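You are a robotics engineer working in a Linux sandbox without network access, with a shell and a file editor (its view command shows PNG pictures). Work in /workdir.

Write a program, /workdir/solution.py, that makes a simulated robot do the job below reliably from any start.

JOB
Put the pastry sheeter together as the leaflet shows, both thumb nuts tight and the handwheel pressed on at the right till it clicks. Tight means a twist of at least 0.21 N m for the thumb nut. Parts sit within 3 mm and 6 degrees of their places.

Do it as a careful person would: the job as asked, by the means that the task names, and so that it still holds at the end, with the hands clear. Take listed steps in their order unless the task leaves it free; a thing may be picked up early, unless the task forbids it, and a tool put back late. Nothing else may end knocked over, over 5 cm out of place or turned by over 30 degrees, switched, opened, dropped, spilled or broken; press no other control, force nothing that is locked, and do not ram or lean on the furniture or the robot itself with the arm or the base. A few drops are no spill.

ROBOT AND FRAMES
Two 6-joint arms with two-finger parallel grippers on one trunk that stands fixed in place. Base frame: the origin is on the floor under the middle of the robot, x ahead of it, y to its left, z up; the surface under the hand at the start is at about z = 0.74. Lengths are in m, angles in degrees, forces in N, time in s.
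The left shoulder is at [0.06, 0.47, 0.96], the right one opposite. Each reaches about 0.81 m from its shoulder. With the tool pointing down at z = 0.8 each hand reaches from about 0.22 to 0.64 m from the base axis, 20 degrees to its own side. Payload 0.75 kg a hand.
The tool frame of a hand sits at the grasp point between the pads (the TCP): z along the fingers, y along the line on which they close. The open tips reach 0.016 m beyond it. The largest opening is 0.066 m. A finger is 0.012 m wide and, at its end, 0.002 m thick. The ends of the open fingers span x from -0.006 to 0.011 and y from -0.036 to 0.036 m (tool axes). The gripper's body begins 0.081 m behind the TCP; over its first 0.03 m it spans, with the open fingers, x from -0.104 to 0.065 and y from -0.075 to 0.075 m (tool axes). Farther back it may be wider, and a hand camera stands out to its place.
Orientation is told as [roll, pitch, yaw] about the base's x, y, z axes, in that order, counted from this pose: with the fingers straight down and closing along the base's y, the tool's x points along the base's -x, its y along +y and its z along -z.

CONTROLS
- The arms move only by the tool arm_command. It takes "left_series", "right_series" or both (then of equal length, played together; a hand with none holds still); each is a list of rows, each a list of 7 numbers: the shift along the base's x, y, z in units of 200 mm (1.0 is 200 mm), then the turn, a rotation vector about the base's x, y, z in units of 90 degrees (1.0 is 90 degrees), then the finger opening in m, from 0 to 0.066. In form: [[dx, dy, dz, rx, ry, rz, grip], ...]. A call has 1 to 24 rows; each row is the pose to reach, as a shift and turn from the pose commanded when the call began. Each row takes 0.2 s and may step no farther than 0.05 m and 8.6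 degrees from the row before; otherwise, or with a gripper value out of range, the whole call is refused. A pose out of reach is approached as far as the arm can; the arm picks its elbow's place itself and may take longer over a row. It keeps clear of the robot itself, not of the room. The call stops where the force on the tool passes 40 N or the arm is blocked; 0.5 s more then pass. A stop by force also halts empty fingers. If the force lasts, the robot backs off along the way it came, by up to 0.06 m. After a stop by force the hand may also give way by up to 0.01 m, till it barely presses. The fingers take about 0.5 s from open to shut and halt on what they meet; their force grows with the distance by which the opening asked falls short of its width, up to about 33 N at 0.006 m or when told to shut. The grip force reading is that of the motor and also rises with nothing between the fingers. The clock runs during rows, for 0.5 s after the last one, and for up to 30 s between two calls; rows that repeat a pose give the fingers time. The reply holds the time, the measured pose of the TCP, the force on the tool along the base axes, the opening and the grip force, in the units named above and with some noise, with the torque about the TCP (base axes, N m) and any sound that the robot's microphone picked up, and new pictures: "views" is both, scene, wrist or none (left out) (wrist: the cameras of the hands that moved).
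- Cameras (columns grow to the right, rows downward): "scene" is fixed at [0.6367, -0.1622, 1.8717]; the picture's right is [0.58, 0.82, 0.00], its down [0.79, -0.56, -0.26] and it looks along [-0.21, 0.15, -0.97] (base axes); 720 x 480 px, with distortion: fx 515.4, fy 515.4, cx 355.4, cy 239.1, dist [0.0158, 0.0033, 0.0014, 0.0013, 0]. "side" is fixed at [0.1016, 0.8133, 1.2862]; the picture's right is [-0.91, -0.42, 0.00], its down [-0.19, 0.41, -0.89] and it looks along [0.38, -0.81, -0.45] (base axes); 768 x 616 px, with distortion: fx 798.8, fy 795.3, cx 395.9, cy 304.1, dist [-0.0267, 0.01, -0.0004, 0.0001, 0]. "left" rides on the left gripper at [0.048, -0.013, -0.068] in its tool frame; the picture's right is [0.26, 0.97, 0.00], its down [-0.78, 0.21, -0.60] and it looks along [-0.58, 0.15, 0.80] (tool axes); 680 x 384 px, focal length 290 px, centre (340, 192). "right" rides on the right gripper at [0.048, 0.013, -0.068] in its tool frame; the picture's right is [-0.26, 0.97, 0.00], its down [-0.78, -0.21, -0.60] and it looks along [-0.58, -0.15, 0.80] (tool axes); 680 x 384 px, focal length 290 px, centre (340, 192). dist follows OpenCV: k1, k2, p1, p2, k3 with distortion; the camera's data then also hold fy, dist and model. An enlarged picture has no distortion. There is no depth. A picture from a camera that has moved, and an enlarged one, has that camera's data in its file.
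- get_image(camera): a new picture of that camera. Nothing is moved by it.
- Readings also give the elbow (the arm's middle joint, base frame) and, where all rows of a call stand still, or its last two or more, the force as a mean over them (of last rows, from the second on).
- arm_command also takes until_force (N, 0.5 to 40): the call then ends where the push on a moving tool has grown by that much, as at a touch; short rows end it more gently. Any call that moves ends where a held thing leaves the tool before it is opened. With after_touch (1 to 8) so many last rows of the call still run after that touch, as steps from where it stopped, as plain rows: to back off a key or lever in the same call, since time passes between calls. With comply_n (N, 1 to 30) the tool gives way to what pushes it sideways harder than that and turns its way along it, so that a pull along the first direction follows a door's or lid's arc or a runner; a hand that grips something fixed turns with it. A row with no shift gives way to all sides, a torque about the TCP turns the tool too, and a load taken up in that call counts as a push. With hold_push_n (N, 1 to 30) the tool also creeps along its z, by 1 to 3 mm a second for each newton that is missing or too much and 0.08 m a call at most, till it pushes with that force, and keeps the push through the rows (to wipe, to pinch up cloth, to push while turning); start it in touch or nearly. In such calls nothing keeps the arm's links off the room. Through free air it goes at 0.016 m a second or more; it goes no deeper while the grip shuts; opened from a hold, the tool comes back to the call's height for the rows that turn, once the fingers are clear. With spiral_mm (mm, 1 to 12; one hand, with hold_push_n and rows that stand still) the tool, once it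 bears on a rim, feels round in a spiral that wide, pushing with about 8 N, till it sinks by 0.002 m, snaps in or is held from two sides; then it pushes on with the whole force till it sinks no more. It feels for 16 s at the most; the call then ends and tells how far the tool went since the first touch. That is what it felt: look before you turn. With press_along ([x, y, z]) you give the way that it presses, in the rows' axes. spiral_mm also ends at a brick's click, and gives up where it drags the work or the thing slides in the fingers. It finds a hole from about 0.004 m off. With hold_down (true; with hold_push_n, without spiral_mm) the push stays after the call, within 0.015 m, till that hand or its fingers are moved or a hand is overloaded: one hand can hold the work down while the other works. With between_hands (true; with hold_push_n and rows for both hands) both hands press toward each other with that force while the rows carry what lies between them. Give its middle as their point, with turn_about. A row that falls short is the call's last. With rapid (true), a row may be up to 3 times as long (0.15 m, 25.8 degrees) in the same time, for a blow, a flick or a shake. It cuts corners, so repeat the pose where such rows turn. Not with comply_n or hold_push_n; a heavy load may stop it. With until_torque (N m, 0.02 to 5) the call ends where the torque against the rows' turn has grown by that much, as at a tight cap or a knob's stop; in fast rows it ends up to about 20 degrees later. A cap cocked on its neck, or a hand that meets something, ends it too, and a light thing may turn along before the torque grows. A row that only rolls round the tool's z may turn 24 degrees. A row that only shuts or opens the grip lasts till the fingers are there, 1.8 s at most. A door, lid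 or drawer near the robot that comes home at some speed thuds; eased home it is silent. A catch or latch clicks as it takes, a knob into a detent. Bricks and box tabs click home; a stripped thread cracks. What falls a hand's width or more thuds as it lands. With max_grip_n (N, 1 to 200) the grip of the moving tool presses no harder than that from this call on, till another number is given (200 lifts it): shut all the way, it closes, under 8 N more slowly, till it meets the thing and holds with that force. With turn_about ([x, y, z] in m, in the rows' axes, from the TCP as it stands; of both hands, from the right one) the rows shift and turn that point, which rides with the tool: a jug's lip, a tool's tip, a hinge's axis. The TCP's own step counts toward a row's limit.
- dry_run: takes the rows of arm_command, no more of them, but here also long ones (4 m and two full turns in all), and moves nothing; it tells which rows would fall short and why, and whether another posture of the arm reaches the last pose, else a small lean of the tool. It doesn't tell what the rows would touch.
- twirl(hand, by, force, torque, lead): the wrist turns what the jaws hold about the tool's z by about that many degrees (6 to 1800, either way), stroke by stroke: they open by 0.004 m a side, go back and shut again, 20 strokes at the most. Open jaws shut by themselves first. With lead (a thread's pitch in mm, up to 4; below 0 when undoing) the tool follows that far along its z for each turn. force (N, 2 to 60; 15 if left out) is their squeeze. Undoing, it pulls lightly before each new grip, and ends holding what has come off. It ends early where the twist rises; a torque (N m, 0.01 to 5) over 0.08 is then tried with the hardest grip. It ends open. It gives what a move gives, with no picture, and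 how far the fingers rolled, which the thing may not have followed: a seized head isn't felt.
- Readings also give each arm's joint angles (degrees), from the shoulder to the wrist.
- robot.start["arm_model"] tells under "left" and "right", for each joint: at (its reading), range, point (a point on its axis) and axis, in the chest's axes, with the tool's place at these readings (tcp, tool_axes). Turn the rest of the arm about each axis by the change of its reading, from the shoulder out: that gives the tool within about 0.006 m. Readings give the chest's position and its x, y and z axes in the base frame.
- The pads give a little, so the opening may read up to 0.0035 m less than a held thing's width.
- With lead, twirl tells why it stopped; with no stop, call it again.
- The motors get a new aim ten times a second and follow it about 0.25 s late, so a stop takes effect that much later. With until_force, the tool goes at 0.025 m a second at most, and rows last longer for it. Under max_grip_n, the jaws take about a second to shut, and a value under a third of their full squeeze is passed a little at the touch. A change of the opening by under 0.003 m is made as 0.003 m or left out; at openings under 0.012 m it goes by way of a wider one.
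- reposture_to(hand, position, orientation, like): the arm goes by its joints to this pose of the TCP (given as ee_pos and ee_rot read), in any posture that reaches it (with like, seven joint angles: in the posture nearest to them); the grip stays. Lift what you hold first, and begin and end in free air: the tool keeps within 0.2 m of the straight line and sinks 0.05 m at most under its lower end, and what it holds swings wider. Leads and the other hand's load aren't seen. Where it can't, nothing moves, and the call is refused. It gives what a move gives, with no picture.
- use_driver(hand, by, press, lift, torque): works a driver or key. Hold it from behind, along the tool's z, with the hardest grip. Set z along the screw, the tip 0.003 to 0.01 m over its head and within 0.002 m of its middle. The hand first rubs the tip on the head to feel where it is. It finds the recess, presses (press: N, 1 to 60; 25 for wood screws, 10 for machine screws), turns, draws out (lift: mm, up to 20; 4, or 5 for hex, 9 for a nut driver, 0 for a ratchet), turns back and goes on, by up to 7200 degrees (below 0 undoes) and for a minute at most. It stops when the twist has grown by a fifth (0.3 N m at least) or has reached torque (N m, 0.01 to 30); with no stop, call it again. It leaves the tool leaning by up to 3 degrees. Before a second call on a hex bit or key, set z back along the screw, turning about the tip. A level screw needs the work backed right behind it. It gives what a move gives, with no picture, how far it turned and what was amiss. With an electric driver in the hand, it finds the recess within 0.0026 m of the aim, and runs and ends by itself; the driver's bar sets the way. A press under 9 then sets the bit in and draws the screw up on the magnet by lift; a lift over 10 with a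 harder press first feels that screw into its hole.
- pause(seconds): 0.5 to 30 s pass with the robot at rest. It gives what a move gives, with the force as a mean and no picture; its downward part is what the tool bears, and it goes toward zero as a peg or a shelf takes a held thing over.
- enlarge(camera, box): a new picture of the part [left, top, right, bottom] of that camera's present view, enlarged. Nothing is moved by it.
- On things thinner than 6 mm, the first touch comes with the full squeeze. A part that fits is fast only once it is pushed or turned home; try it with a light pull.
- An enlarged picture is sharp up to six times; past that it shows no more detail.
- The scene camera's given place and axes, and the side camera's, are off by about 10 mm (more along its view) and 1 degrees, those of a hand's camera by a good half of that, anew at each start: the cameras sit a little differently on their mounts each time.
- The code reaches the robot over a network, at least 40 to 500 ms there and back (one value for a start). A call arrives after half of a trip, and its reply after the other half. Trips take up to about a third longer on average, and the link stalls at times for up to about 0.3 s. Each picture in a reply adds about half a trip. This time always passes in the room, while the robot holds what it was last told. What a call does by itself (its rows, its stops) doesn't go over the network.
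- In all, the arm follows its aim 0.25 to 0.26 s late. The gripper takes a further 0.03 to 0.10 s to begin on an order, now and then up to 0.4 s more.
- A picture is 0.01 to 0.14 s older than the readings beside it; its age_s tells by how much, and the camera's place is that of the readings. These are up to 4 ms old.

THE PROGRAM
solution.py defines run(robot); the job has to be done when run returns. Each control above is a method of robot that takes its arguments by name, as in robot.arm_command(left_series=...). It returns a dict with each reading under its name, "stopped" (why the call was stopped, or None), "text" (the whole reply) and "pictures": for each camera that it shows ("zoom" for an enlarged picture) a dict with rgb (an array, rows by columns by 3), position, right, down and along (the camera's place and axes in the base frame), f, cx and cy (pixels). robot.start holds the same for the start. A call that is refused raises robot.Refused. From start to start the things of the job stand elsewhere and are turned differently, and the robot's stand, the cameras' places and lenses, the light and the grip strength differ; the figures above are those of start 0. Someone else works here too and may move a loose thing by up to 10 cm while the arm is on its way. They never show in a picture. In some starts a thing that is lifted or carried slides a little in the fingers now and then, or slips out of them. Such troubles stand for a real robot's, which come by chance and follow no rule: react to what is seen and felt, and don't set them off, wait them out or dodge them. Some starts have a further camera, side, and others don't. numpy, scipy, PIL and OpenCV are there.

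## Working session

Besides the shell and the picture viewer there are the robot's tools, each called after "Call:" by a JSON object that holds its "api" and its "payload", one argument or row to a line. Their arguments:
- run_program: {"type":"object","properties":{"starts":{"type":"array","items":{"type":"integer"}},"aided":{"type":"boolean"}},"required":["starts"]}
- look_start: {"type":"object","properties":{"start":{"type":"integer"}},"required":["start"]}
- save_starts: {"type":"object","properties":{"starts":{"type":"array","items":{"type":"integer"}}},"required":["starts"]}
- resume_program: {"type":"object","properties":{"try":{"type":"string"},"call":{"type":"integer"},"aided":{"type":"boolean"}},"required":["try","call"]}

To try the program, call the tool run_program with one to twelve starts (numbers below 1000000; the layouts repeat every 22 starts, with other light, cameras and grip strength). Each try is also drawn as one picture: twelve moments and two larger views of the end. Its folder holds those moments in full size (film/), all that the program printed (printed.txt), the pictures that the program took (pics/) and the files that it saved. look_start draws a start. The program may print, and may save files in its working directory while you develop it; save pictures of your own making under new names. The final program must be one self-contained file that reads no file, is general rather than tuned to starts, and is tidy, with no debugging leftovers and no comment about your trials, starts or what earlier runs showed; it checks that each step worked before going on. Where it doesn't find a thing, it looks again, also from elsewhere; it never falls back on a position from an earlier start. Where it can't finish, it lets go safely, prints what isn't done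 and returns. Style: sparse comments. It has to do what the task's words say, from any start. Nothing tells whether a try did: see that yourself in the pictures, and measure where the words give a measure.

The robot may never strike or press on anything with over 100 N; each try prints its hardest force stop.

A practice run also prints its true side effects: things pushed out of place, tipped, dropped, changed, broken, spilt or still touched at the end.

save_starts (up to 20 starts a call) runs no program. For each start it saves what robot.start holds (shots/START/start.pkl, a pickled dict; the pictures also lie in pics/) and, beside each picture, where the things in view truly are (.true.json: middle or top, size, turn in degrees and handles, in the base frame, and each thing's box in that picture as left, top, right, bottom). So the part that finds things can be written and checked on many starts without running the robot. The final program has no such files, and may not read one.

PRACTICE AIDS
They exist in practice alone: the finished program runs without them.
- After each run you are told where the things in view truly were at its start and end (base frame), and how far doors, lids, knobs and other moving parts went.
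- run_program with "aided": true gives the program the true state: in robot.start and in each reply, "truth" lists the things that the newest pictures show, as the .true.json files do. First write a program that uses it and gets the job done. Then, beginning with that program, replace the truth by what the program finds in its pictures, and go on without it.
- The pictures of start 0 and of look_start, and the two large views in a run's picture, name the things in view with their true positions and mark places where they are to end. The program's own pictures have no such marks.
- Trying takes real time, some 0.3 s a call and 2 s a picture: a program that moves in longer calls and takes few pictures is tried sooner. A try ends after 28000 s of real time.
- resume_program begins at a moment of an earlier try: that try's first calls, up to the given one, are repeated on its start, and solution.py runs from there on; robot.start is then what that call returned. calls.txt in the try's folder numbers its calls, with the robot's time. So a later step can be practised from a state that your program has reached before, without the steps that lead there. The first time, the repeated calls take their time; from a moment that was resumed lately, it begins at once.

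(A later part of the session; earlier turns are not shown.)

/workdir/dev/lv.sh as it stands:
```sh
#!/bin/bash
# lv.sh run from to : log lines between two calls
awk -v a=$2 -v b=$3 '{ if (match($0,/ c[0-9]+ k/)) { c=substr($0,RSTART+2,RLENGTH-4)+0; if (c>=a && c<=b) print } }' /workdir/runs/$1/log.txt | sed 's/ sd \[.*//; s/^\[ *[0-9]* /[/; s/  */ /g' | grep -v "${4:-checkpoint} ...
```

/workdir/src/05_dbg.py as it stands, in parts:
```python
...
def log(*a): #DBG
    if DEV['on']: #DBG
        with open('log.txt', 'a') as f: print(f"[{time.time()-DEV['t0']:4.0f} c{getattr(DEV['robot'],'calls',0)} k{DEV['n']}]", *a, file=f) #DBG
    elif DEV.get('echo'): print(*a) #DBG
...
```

```bash
cd /workdir && python3 - <<'E'
import glob,re
rows=[]
for f in sorted(glob.glob('runs/03[2-6]_*/log.txt')):
    n=0
    for l in open(f):
        if '== ' in l: break
        if 'examine' in l:
            n+=1
            m=max((float(b),a) for a,b in re.findall(r"\('([a-z ]+)', ([0-9.]+)\)",l))
            if m[0]>0.42: rows.append((m[0],f.split('/')[1],l.split()[l.split().index('examine')+1:][:2],m[1],re.sub(' +',' ',l[l.index('p='):]).strip(),n))
rows.sort()
for r in rows:
    if r[0]<0.62 or r[2]!=['scene','lying']: print(*r)
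print(len(rows))
E
dev/lv.sh 035_start146 55 125 'checkpoint\|confirm' 150 | cut -c1-150 | head -50
```

```text
0.44 035_start146 ['scene', 'lying'] thumb nut p=[-199.3 -480. 3. ] r=[ -0.2 -179.8 -0.6] 13
0.45 032_start68 ['scene', '['] dough table p=[ 190.4 -329.9 19.3] r=[-71.4 68.7 58.3] 4
0.45 032_start80 ['right', '[-198.'] thumb nut p=[-198.4 -481.8 -0.2] r=[-78.1 61.1 80.3] 11
0.45 033_start93 ['scene', 'lying'] thumb nut p=[-96.9 454.1 -0.2] r=[ 22.5 87.5 -22.6] 10
0.45 035_start137 ['scene', 'lying'] lower bearing p=[-91.5 429.7 19.3] r=[-71.3 101.9 43.1] 10
0.45 035_start146 ['scene', 'lying'] thumb nut p=[-199.3 -480.1 3. ] r=[ -0.2 -179.8 -0.6] 10
0.45 036_start143 ['scene', 'lying'] top block p=[-221.4 426.1 -15. ] r=[ 0.3 0.9 89.6] 7
0.46 035_start150 ['scene', 'lying'] thumb nut p=[ -41. -432.9 -0.2] r=[ 64.3 73.6 -63.2] 12
0.46 036_start172 ['scene', 'lying'] thumb nut p=[ -39.2 -443.8 -15. ] r=[-0.2 0.3 0.2] 8
0.47 032_start68 ['scene', '['] dough table p=[ 127.8 -375.6 -0.5] r=[ 1.8 -0.3 5.9] 3
0.47 035_start144 ['scene', 'tumbled'] thumb nut p=[-91.5 281.5 46.7] r=[-21. 69.3 -29.3] 14
0.47 035_start150 ['scene', 'lying'] thumb nut p=[ -41.4 -433.1 -0.1] r=[ 62. 74.7 -61. ] 9
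0.47 036_start172 ['scene', 'lying'] thumb nut p=[ -39.2 -443.8 -14.9] r=[-0.3 0.2 0. ] 12
0.49 032_start68 ['scene', '['] dough table p=[ 124.4 -375.7 -0.6] r=[2.4 0.9 6.3] 2
0.52 035_start146 ['left', 'tumbled'] thumb nut p=[-79.8 -68.9 49.5] r=[ 36.7 77.8 -109.5] 41
0.53 032_start76 ['scene', '[276.'] thumb nut p=[271.3 277.5 -0.3] r=[ 18. 87.3 -18.4] 15
0.54 034_start124 ['scene', 'lying'] thumb nut p=[-199.3 -480. 3. ] r=[ -0. -180. -0.7] 9
0.54 036_start140 ['scene', 'tumbled'] top block p=[-83.8 269.1 44.2] r=[-58.6 52.3 -82.7] 16
0.58 032_start82 ['scene', '['] dough table p=[ 0.6 -299.1 -0.9] r=[-0.8 -0.5 -0.2] 1
0.58 035_start147 ['scene', 'lying'] top block p=[-208.2 322.5 -0. ] r=[ 0. -0.1 70.6] 10
0.59 033_start109 ['scene', 'lying'] lower bearing p=[-61.3 426. -0.1] r=[ 0.7 -0.3 43.2] 10
0.61 035_start147 ['scene', 'lying'] lower bearing p=[-199.3 403.6 -0.1] r=[ 1. -0.6 25.7] 14
0.61 035_start149 ['scene', 'lying'] thumb nut p=[-126.6 -435.6 -0.3] r=[ 81.3 59.5 -82.6] 9
0.61 036_start139 ['scene', 'lying'] dough table p=[ 149.9 -357.8 -10.4] r=[ 7.3 4.4 117.3] 2
0.61 036_start152 ['scene', 'lying'] dough table p=[ 137.5 -331.6 2.9] r=[ 9.8 13.9 45. ] 2
0.62 032_start78 ['scene', '['] dough table p=[ 144.3 -346.8 -4. ] r=[ 21.5 -3.2 157.2] 2
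0.63 032_start80 ['scene', '[-64.'] lower bearing p=[-63.8 159.4 -0.2] r=[ 0.1 0.1 66.1] 9
0.63 032_start82 ['scene', '['] dough table p=[ 96. -337.3 -0.9] r=[ 0.2 0.5 11.1] 2
0.64 032_start73 ['scene', '['] dough table p=[ 148.5 -356.9 -4.3] r=[ 12.6 6.9 116. ] 2
0.64 032_start79 ['scene', '['] dough table p=[ 89.9 -298.5 -1.6] r=[-0.6 -0. -0. ] 1
0.64 032_start79 ['scene', '[-82.'] lower bearing p=[-85.9 419.3 -0. ] r=[ 0.8 -0.5 38.3] 11
0.65 032_start68 ['scene', '['] dough table p=[ 13.1 -340.9 -0.6] r=[-0.2 0.4 1.8] 1
0.65 035_start137 ['scene', 'tumbled'] lower bearing p=[-91.1 434.8 -9.7] r=[-43.9 -32.4 -99.9] 12
0.66 032_start71 ['scene', '['] dough table p=[ 0.1 -298.7 -1.4] r=[0.3 0.5 0.1] 1
0.67 032_start76 ['scene', '[-200.'] lower bearing p=[-196.3 405. -0.2] r=[ -0. 0.7 134.6] 12
0.67 032_start80 ['scene', '[-188.'] lower bearing p=[-188.6 374.7 -0.3] r=[ 0.6 0.1 58.2] 10
0.67 032_start85 ['scene', '['] dough table p=[ -0. -299.5 -0.7] r=[0.6 0.8 0.1] 1
0.67 035_start144 ['right', 'lying'] thumb nut p=[-174.5 -399.9 -0.1] r=[-0.3 0.7 -0. ] 23
0.68 032_start66 ['scene', '[-142.'] lower bearing p=[-140.6 235.3 -0.1] r=[ 0.4 -0.2 105. ] 10
0.68 032_start68 ['scene', '[-54.'] lower bearing p=[-50.6 449.1 -15.1] r=[-0.1 -0.3 80.2] 13
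0.68 032_start78 ['scene', '['] dough table p=[ -0.3 -298.7 -0.4] r=[0.8 0.5 0.3] 1
0.69 032_start85 ['scene', '[-174.'] thumb nut p=[-175. -403.6 -0.1] r=[ 0.2 0.9 -3. ] 9
0.7 032_start68 ['scene', '[-202.'] top block p=[-202.9 327. -0.1] r=[ 0.1 0.2 78.6] 10
0.7 032_start76 ['scene', '['] dough table p=[ 132.7 -334.9 -0.3] r=[ 1. -0.1 57.5] 2
0.7 032_start79 ['scene', '[-180.'] thumb nut p=[-182.3 -444.4 -14.9] r=[0. 0.5 0.1] 9
0.7 032_start82 ['scene', '[-158.'] lower bearing p=[-155.7 427.7 -0.1] r=[ -0. -0.1 101. ] 10
0.7 033_start93 ['scene', 'tumbled'] lower bearing p=[-89.7 437.9 -8.4] r=[-43. -32.1 -99.9] 13
0.71 032_start66 ['scene', '[-190.'] lower bearing p=[-188.4 193.4 -0.1] r=[ 0.3 -0.1 100.4] 9
0.71 032_start73 ['scene', '[-100.'] lower bearing p=[-101.2 147.9 -0.1] r=[ 0.1 0.4 29.4] 11
0.71 032_start80 ['scene', '[-116.'] gap block p=[-109.8 166.5 -0.2] r=[ 0.2 0.1 -0.9] 4
0.71 032_start82 ['scene', '[-136.'] top block p=[-138.7 307.9 -0. ] r=[ 0.1 -0.2 47. ] 7
0.71 032_start82 ['scene', '[-38.'] top block p=[-38.8 135. -0. ] r=[ 0.1 0.2 69.4] 6
0.71 035_start150 ['scene', 'tumbled'] thumb nut p=[ -37.5 -440. -14. ] r=[ 27.4 -17.7 44.8] 13
0.72 032_start71 ['scene', '[-92.'] lower bearing p=[-90.2 439.9 -10.2] r=[-29.6 40.6 69.6] 10
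0.72 032_start76 ['scene', '['] dough table p=[ 0.1 -298.3 -0.3] r=[ 1.2 -0.3 -0.2] 1
0.72 032_start78 ['scene', '[-172.'] thumb nut p=[-173.8 -399.3 -0. ] r=[ 0.2 0.8 -2.9] 8
0.72 032_start79 ['scene', '[-168.'] gap block p=[-159. 236.9 -0.3] r=[0.5 0.5 0.3] 5
0.72 032_start85 ['scene', '['] dough table p=[ 90. -299.6 -0.7] r=[0.6 0.9 0.2] 2
0.73 032_start66 ['scene', '['] dough table p=[ 71.9 -408.8 -0.6] r=[ 1.6 -0. -0.8] 2
0.73 032_start66 ['scene', '['] thumb nut p=[ -56.8 -446.3 -15.1] r=[0.5 0.2 0.2] 8
0.73 032_start71 ['scene', '[-138.'] lower bearing p=[-138.7 229.9 -0.2] r=[ 0.6 -0.2 4.2] 8
0.73 032_start76 ['scene', '[-206.'] top block p=[-203.3 351.5 -0.1] r=[-0. 0.1 47.2] 8
0.73 032_start80 ['scene', '['] dough table p=[ 23.5 -222.1 -0.3] r=[ -0.1 0.4 172.7] 1
0.73 036_start172 ['scene', 'tumbled'] thumb nut p=[ -38.2 -437.5 -13.8] r=[ 23.8 -26.8 82. ] 13
0.74 032_start66 ['scene', '[-66.'] gap block p=[-61.8 422.1 -0.2] r=[ 0.2 -0. 69.8] 5
0.74 032_start71 ['scene', '[-174.'] thumb nut p=[-173.5 -420.5 -0. ] r=[ 0.1 0.1 -4.9] 9
0.74 032_start79 ['scene', '['] dough table p=[ 0.2 -298.2 -2. ] r=[-1. -0.2 0.1] 2
0.74 032_start79 ['scene', '[-184.'] lower bearing p=[-183.3 369.4 -0.4] r=[ 1. -0.5 31.3] 10
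0.75 032_start66 ['scene', '[-32.'] top block p=[-29.9 145.8 -0.1] r=[ 0.2 -0.4 171.3] 6
0.75 032_start68 ['scene', '[-206.'] thumb nut p=[-201.7 -446.8 -15.1] r=[ 0.3 0.1 -8.3] 14
0.75 032_start71 ['scene', '['] dough table p=[ 141.8 -339.6 0.9] r=[ 13.6 8. 113.5] 2
0.75 032_start73 ['scene', '['] dough table p=[ 4.8 -320.1 -0.4] r=[0.6 0.9 1.8] 1
0.75 032_start73 ['scene', '['] top block p=[ 2.9 134. -0. ] r=[ 0.1 0.2 36. ] 7
0.75 032_start73 ['scene', '[-146.'] lower bearing p=[-145.9 376.9 -0.2] r=[ 0.3 -0.3 91.3] 9
0.75 032_start73 ['scene', '[-178.'] top block p=[-177. 129.4 -0.1] r=[-0.6 0.1 -6.7] 6
0.75 032_start78 ['scene', '[-182.'] top block p=[-184. 185.7 0.1] r=[ 0.3 0.2 68.9] 6
0.75 032_start78 ['scene', '[-198.'] top block p=[-196. 110.8 0. ] r=[ 0.6 0.5 133.2] 7
0.75 032_start78 ['scene', '[-80.'] lower bearing p=[-80. 420.6 -0.3] r=[ -0.4 -0.4 147.5] 10
0.75 032_start80 ['scene', '['] dough table p=[ 111.4 -376.5 -0.8] r=[0.7 0. 4. ] 2
0.75 032_start82 ['scene', '[-204.'] gap block p=[-202.6 57. -0. ] r=[ 0.1 -0.2 -5.3] 4
0.76 032_start68 ['scene', '[-204.'] gap block p=[-203.9 193. 0. ] r=[-0. 0.2 82.5] 7
0.76 032_start71 ['scene', '[-210.'] gap block p=[-205.6 232.9 -0.2] r=[ 0.4 0. 21.5] 5
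0.76 032_start76 ['scene', '[-80.'] lower bearing p=[-80.1 152.4 -0.1] r=[-0.1 0.2 57. ] 10
0.76 032_start79 ['scene', '[-200.'] thumb nut p=[-197.1 -331.2 0.2] r=[ 0. 0.5 -0.2] 8
0.76 032_start80 ['scene', '[-134.'] top block p=[-132.1 444.9 1.9] r=[-73.9 66.1 73.8] 6
0.76 032_start82 ['scene', '[-100.'] gap block p=[-101.2 152.2 -0.2] r=[ 0.6 0.4 54.1] 5
0.76 032_start85 ['scene', '[-200.'] lower bearing p=[-200.9 281.9 -0.2] r=[ 0.1 0.3 82. ] 8
0.77 032_start66 ['scene', '[-160.'] thumb nut p=[-159.5 -299.5 0.1] r=[-0. 0.4 0. ] 11
0.77 032_start78 ['scene', '[-156.'] lower bearing p=[-154.9 402.6 -0.3] r=[ -0.3 -0.2 142.2] 11
0.77 032_start80 ['scene', '[-156.'] thumb nut p=[-155.6 -355. -0. ] r=[-0. 0.2 -0. ] 8
0.77 032_start82 ['scene', '[-102.'] lower bearing p=[-102.8 417.8 -0.1] r=[ 0.3 -0. 41.9] 11
0.77 032_start85 ['scene', '['] flour pan p=[ -92.8 -351.4 0.4] r=[-0. -1.7 20.9] 3
0.78 032_start68 ['scene', '[-144.'] lower bearing p=[-144. 417.8 -0. ] r=[ 0.3 -0.1 90.7] 11
0.78 032_start71 ['scene', '[-138.'] top block p=[-137.8 379.7 0. ] r=[ 0.5 -0.3 4.6] 6
0.78 032_start73 ['scene', '[-182.'] thumb nut p=[-180.7 -362.6 -0. ] r=[ 0.7 0.4 -4.1] 8
0.78 032_start76 ['scene', '['] flour pan p=[ -79.6 -328.7 -0.3] r=[ 0.2 1.6 -0. ] 3
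0.78 032_start76 ['scene', '[-190.'] thumb nut p=[-189.5 -262.4 0. ] r=[-0.2 0.3 0. ] 9
0.78 032_start78 ['scene', '[-152.'] thumb nut p=[-152.7 -322.4 -0.1] r=[ 0.7 0.3 -7.7] 9
0.78 032_start85 ['scene', '[-146.'] top block p=[-147.9 182. -0. ] r=[ 0.1 0.4 111.5] 6
0.78 032_start85 ['scene', '[-194.'] thumb nut p=[-193.8 -261.5 -0. ] r=[ 0.5 -0. -2.6] 10
0.79 032_start73 ['scene', '[-204.'] thumb nut p=[-201.9 -287.6 -0. ] r=[ 0.7 0.4 -3.5] 10
0.79 032_start78 ['scene', '[-158.'] gap block p=[-160.1 237.7 -0.1] r=[ 0.2 0.2 -0. ] 4
0.79 032_start80 ['scene', '[-194.'] top block p=[-190.5 249.2 -0.1] r=[ 0.4 0.2 11.6] 7
0.79 035_start144 ['right', 'lying'] thumb nut p=[-153.4 -323.5 0.2] r=[-0.2 0.1 -0. ] 24
0.79 035_start146 ['right', 'lying'] lower bearing p=[-63.8 160.9 -1.2] r=[ 0. -0.2 65.8] 45
0.8 032_start66 ['scene', '['] flour pan p=[ -79.9 -329.4 0. ] r=[-0.8 1.9 0.1] 3
0.8 032_start76 ['scene', '[-150.'] gap block p=[-140.5 246.1 -0.1] r=[ 0.1 -0.4 3.7] 4
0.8 032_start78 ['scene', '[-136.'] gap block p=[-139.4 324.8 -0.2] r=[ 0.4 0.6 28.8] 5
0.8 032_start79 ['scene', '['] flour pan p=[ -79.7 -328.2 -1. ] r=[-0.1 1.9 0.1] 3
0.8 032_start79 ['scene', '[-180.'] top block p=[-176.6 147.2 -0.1] r=[ 0.4 0.2 10.2] 6
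0.8 032_start79 ['scene', '[-184.'] top block p=[-182.5 199. -0.1] r=[ 0.5 0.1 15. ] 7
0.8 032_start79 ['scene', '[-76.'] gap block p=[-68.4 165.4 -0.4] r=[0.4 0.1 5.6] 4
0.8 032_start80 ['scene', '['] flour pan p=[ -89. -376.8 -0.1] r=[ 1.5 0.4 176.1] 3
0.8 032_start85 ['scene', '[-50.'] gap block p=[-51.9 145.9 -0.2] r=[-0.2 0.3 35.8] 5
0.81 032_start66 ['scene', '[-148.'] top block p=[-144.8 355.3 -0.2] r=[ 0.5 0.3 14.9] 7
0.81 032_start73 ['scene', '[-64.'] gap block p=[-46.5 466.2 1.9] r=[-90.2 52.6 90.6] 5
0.81 032_start76 ['scene', '[-128.'] gap block p=[-126.4 447. -15.1] r=[-0.3 -0.1 83.9] 5
0.81 032_start76 ['scene', '[-140.'] top block p=[-134.7 122.7 -0.1] r=[-0. -0.2 62.9] 6
0.82 032_start66 ['scene', '[-104.'] gap block p=[-100.8 159.7 -0.1] r=[ 0.4 0. 34.1] 4
0.82 032_start68 ['scene', '[-174.'] gap block p=[-172.8 265. -0.1] r=[0. 0. 9.3] 8
0.82 032_start80 ['scene', '['] gap block p=[ -4.1 417.4 -0.1] r=[ 0.5 -0.4 9.3] 5
0.82 032_start85 ['scene', '[-184.'] gap block p=[-185. 131. -0.] r=[ 0.1 0.1 145.1] 4
0.83 032_start66 ['scene', '['] dough table p=[ -0.1 -299.3 -1. ] r=[ 1.8 0.1 -0.2] 1
0.83 032_start68 ['scene', '[-176.'] top block p=[-178.7 119. -0. ] r=[ -0.7 0.2 145.6] 9
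0.83 032_start68 ['scene', '[-206.'] thumb nut p=[-205. -307.8 -0. ] r=[0. 0.2 8.3] 12
0.83 032_start71 ['scene', '[-144.'] top block p=[-146.8 174. -0.1] r=[ 0.5 -0.4 144.6] 7
0.83 032_start71 ['scene', '[-160.'] thumb nut p=[-159.7 -299. -0. ] r=[ 0. 0.1 -6.8] 11
0.83 032_start73 ['scene', '[-208.'] gap block p=[-209. 262.8 -0.1] r=[ 0.1 0.2 64.4] 4
0.83 032_start82 ['scene', '[-160.'] thumb nut p=[-160.7 -355.3 -0. ] r=[0. 0. 4.2] 8
0.83 032_start85 ['scene', '[-132.'] lower bearing p=[-133.9 406.9 0. ] r=[ 0.1 0.1 66.3] 11
0.84 032_start68 ['scene', '['] flour pan p=[ -65.1 -419.7 0.2] r=[-0.7 -0.2 -4.2] 6
0.84 032_start71 ['scene', '[-210.'] gap block p=[-206.6 324.8 -0.1] r=[ 0.3 -0.3 120.3] 4
0.84 032_start78 ['scene', '['] flour pan p=[ -80.1 -329.2 0.2] r=[-0.1 -0.1 0. ] 3
0.84 032_start82 ['scene', '[-150.'] thumb nut p=[-150.7 -267.5 -0. ] r=[ 0. 0. -3.3] 9
0.84 032_start85 ['scene', '[-116.'] top block p=[-118.9 117.1 0. ] r=[ 0.3 0.2 150.6] 7
0.86 032_start73 ['scene', '['] flour pan p=[ -79.9 -329.6 0.1] r=[-0.3 -0.4 -0. ] 3
0.87 032_start71 ['scene', '['] flour pan p=[ -79.7 -328.7 -0.4] r=[0.3 0.2 0.1] 3
0.89 032_start82 ['scene', '['] flour pan p=[ -79.7 -329.2 -0. ] r=[ 0.1 -0.1 0.2] 3
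617
[c55 k14] overview 0.73
[c61 k21] examine scene lying [ 26. -200. 8.] [('dough table', 0.68)] p=[ 22.7 -222.4 -0.1] r=[ 0.4 -0.3 172.7]
[c62 k22] examine scene lying [ 104. -356. 8.] [('dough table', 0.68)] p=[ 110.7 -376.8 -0.4] r=[0.3 0.1 4.1]
[c63 k23] examine scene lying [ -92. -406. 8.] [('flour pan', 0.8)] p=[ -90.1 -377.2 0.4] r=[ -0.2 0.1 175.9]
[c64 k24] examine scene lying [ -2. 420. 8.] [('gap block', 0.75)] p=[ -4.6 417.7 -0. ] r=[0. 0.3 9.7]
[c65 k25] examine scene lying [-104. 166. 8.] [('gap block', 0.79)] p=[-110.3 166.6 0. ] r=[-0.2 0.4 -1.1]
[c66 k26] examine scene lying [-148. 460. 8.] [('top block', 0.73)] p=[-132.5 446. 1.8] r=[-73.7 65.9 74. ]
[c67 k27] examine scene lying [-196. 250. 8.] [('top block', 0.75)] p=[-191.2 249.6 0. ] r=[ 0.1 0.5 11.1]
[c68 k28] examine scene lying [-158. -354. 8.] [('lower bearing', 0.21), ('thumb nut', 0.8)] p=[-156.8 -355.7 -0. ] r=[ 0.7 0.4 -2.6]
[c69 k29] examine scene lying [-190. 376. 8.] [('lower bearing', 0.77), ('thumb nut', 0.39)] p=[-189.1 375.7 -0.1] r=[ 0.2 0.2 58.1]
[c70 k30] examine scene lying [-198. -470. 8.] [('lower bearing', 0.19), ('thumb nut', 0.45)] p=[-199.3 -480.1 3. ] r=[ -0.2 -179.8 -0.6]
[c71 k31] examine scene lying [-114. 140. 8.] [('lower bearing', 0.0), ('thumb nut', 0.0)] None
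[c72 k32] examine scene lying [-144. 24. 8.] [('lower bearing', 0.0), ('thumb nut', 0.01)] p=[-173.5 19.1 14.8] r=[ 0.7 89. -0.7]
[c73 k33] examine scene lying [-198. -470. 8.] [('lower bearing', 0.19), ('thumb nut', 0.44)] p=[-199.3 -480. 3. ] r=[ -0.2 -179.8 -0.6]
[c74 k34] examine scene lying [-114. 140. 8.] [('lower bearing', 0.0), ('thumb nut', 0.0)] None
[c75 k35] examine scene lying [-144. 24. 8.] [('lower bearing', 0.0), ('thumb nut', 0.01)] p=[-173.4 19.8 14.8] r=[ 0.7 89.1 -0.7]
[c76 k36] examine scene lying [-30. 198. 8.] [('lower bearing', 0.0), ('thumb nut', 0.0)] None
[c77 k37] examine scene lying [-34. 264. 8.] [('lower bearing', 0.0), ('thumb nut', 0.0)] None
[c78 k38] examine scene tumbled [-198. -470. 8.] [('lower bearing', 0.26)] p=[-200.3 -455.5 -2.8] r=[ 61.1 -52.8 90.9]
[c79 k39] examine scene tumbled [-114. 140. 8.] [('lower bearing', 0.0)] None
[c80 k40] examine scene tumbled [-144. 24. 8.] [('lower bearing', 0.01)] p=[-162.2 17.4 39.4] r=[ -7.6 153. 72.9]
[c81 k41] examine scene tumbled [ 96. -404. 18.] [('lower bearing', 0.2)] p=[ 87. -427.8 10.6] r=[ -99.8 1.2 -138.2]
[c82 k42] examine scene tumbled [-198. -470. 8.] [('thumb nut', 0.34)] p=[-185.9 -471.9 1.3] r=[ 32. -88.7 -9.6]
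[c83 k43] examine scene tumbled [-114. 140. 8.] [('thumb nut', 0.0)] None
[c84 k44] examine scene tumbled [-144. 24. 8.] [('thumb nut', 0.01)] p=[-177.6 19.8 38.2] r=[119.4 42.5 114.5]
[c85 k45] examine scene tumbled [ 96. -404. 18.] [('thumb nut', 0.24)] p=[ 100.1 -421.1 12.4] r=[ 29.9 72.7 -111.3]
[c88 k46] examine left tumbled [-100. 281. 23.] [('lower bearing', 0.17)] p=[-102.5 263.5 31. ] r=[-98.4 -18.6 -17.4]
[c89 k47] examine left tumbled [-63. 338. 21.] [('lower bearing', 0.25)] p=[-81.3 341.3 47.9] r=[101.5 82.1 -7.9]
[c90 k48] examine left tumbled [-100. 281. 23.] [('thumb nut', 0.03)] p=[-106.5 299.2 31.9] r=[128.4 26.4 1.7]
[c91 k49] examine left tumbled [-63. 338. 21.] [('thumb nut', 0.24)] p=[-71.8 334.2 52.2] r=[100.5 -86.1 -55.8]
[c94 k50] examine left lying [-88. 180. 8.] [('lower bearing', 0.12), ('thumb nut', 0.07)] p=[-84. 153.9 10.6] r=[-90.1 3.3 -2.8]
[c95 k51] examine left lying [-88. 180. 8.] [('lower bearing', 0.14), ('thumb nut', 0.06)] p=[-83.2 151.6 10.9] r=[-89.5 -0.5 -0.3]
[c96 k52] examine left tumbled [-98. 333. 21.] [('lower bearing', 0.0)] None
[c97 k53] examine left tumbled [-100. 288. 22.] [('lower bearing', 0.27)] p=[-93.2 312.1 41.8] r=[ 92. -22.5 24.1]
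[c98 k54] examine left tumbled [-98. 333. 21.] [('thumb nut', 0.16)] p=[-83.8 307.1 47.6] r=[ 94.9 -79.5 -60.1]
[c99 k55] examine left tumbled [-100. 288. 22.] [('thumb nut', 0.4)] p=[-106.3 292.1 44.8] r=[-22.1 61.4 -35.7]
[c102 k56] examine left lying [-148. 26. 8.] [('lower bearing', 0.0), ('thumb nut', 0.05)] p=[-160.4 37.2 14.4] r=[ 125.3 2.1 -127.3]
[c103 k57] examine left lying [-148. 26. 8.] [('lower bearing', 0.0), ('thumb nut', 0.09)] p=[-157.7 37. 14.8] r=[-124.8 4.5 125.5]
[c104 k58] examine left tumbled [-79. 198. 20.] [('lower bearing', 0.0)] None
[c105 k59] examine left tumbled [-70. -88. 21.] [('lower bearing', 0.36)] p=[-88.7 -75.8 32.6] r=[-94. 73.1 -77.3]
[c106 k60] examine left tumbled [-79. 198. 20.] [('thumb nut', 0.11)] p=[-90.2 198.3 33.1] r=[ 90.1 -101.8 -65.9]
[c107 k61] examine left tumbled [-70. -88. 21.] [('thumb nut', 0.52)] p=[-79.8 -68.9 49.5] r=[ 36.7 77.8 -109.5]
[c112 k62] examine right lying [-194. -468. 8.] [('lower bearing', 0.17)] p=[-206.8 -492.7 -4.5] r=[-88.4 16.9 -16. ]
[c113 k63] examine right tumbled [-194. -468. 8.] [('lower bearing', 0.34)] p=[-199.1 -485.5 7.5] r=[-124.8 14.4 28.1]
[c114 k64] examine right tumbled [ 9. -171. 19.] [('lower bearing', 0.32)] p=[ 2. -173. 8.9] r=[-43.5 69.3 -67.1]
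[c117 k65] examine right lying [-66. 156. 8.] [('lower bearing', 0.79)] p=[-63.8 160.9 -1.2] r=[ 0. -0.2 65.8]
[c117 k65] == flour pan
[c118 k65] sheeter 0.77 -> 0.79 n 2004 [-0.17 0.01 -0. -0. 0. 0.05]
[c118 k66] plan flour pan: right g24 w45 cost 1.5 via 0 [0.9, 0.6] tilt [0, 7] open 58 rel 0 
[c122 k66] recheck flour pan 0.90 0.90 n 284 p=[ -91.3 -377.7 -0.5] r=[ -0.3 -0.2 176.1] by [-1.26 -0.49 -0.9 ]
```

```bash
cd /workdir && ls && wc -l src/*
```

```text
__pycache__
dev
pics
runs
sheet.py
shots
solution.py
src
src_bak_032
src_bak_033
src_bak_035
src_bak_ctx_0118
src_bak_ctx_0235
src_bak_ctx_0345
start0
v
    93 src/00_math.py
    27 src/05_dbg.py
   165 src/10_shape.py
   261 src/20_vision.py
   134 src/30_kin.py
    61 src/35_hand.py
   314 src/40_parts.py
    77 src/50_terrain.py
   399 src/60_arm.py
   301 src/70_find.py
   189 src/80_cell.py
   254 src/85_plan.py
   251 src/88_handling.py
   294 src/90_job.py
  2820 total
```

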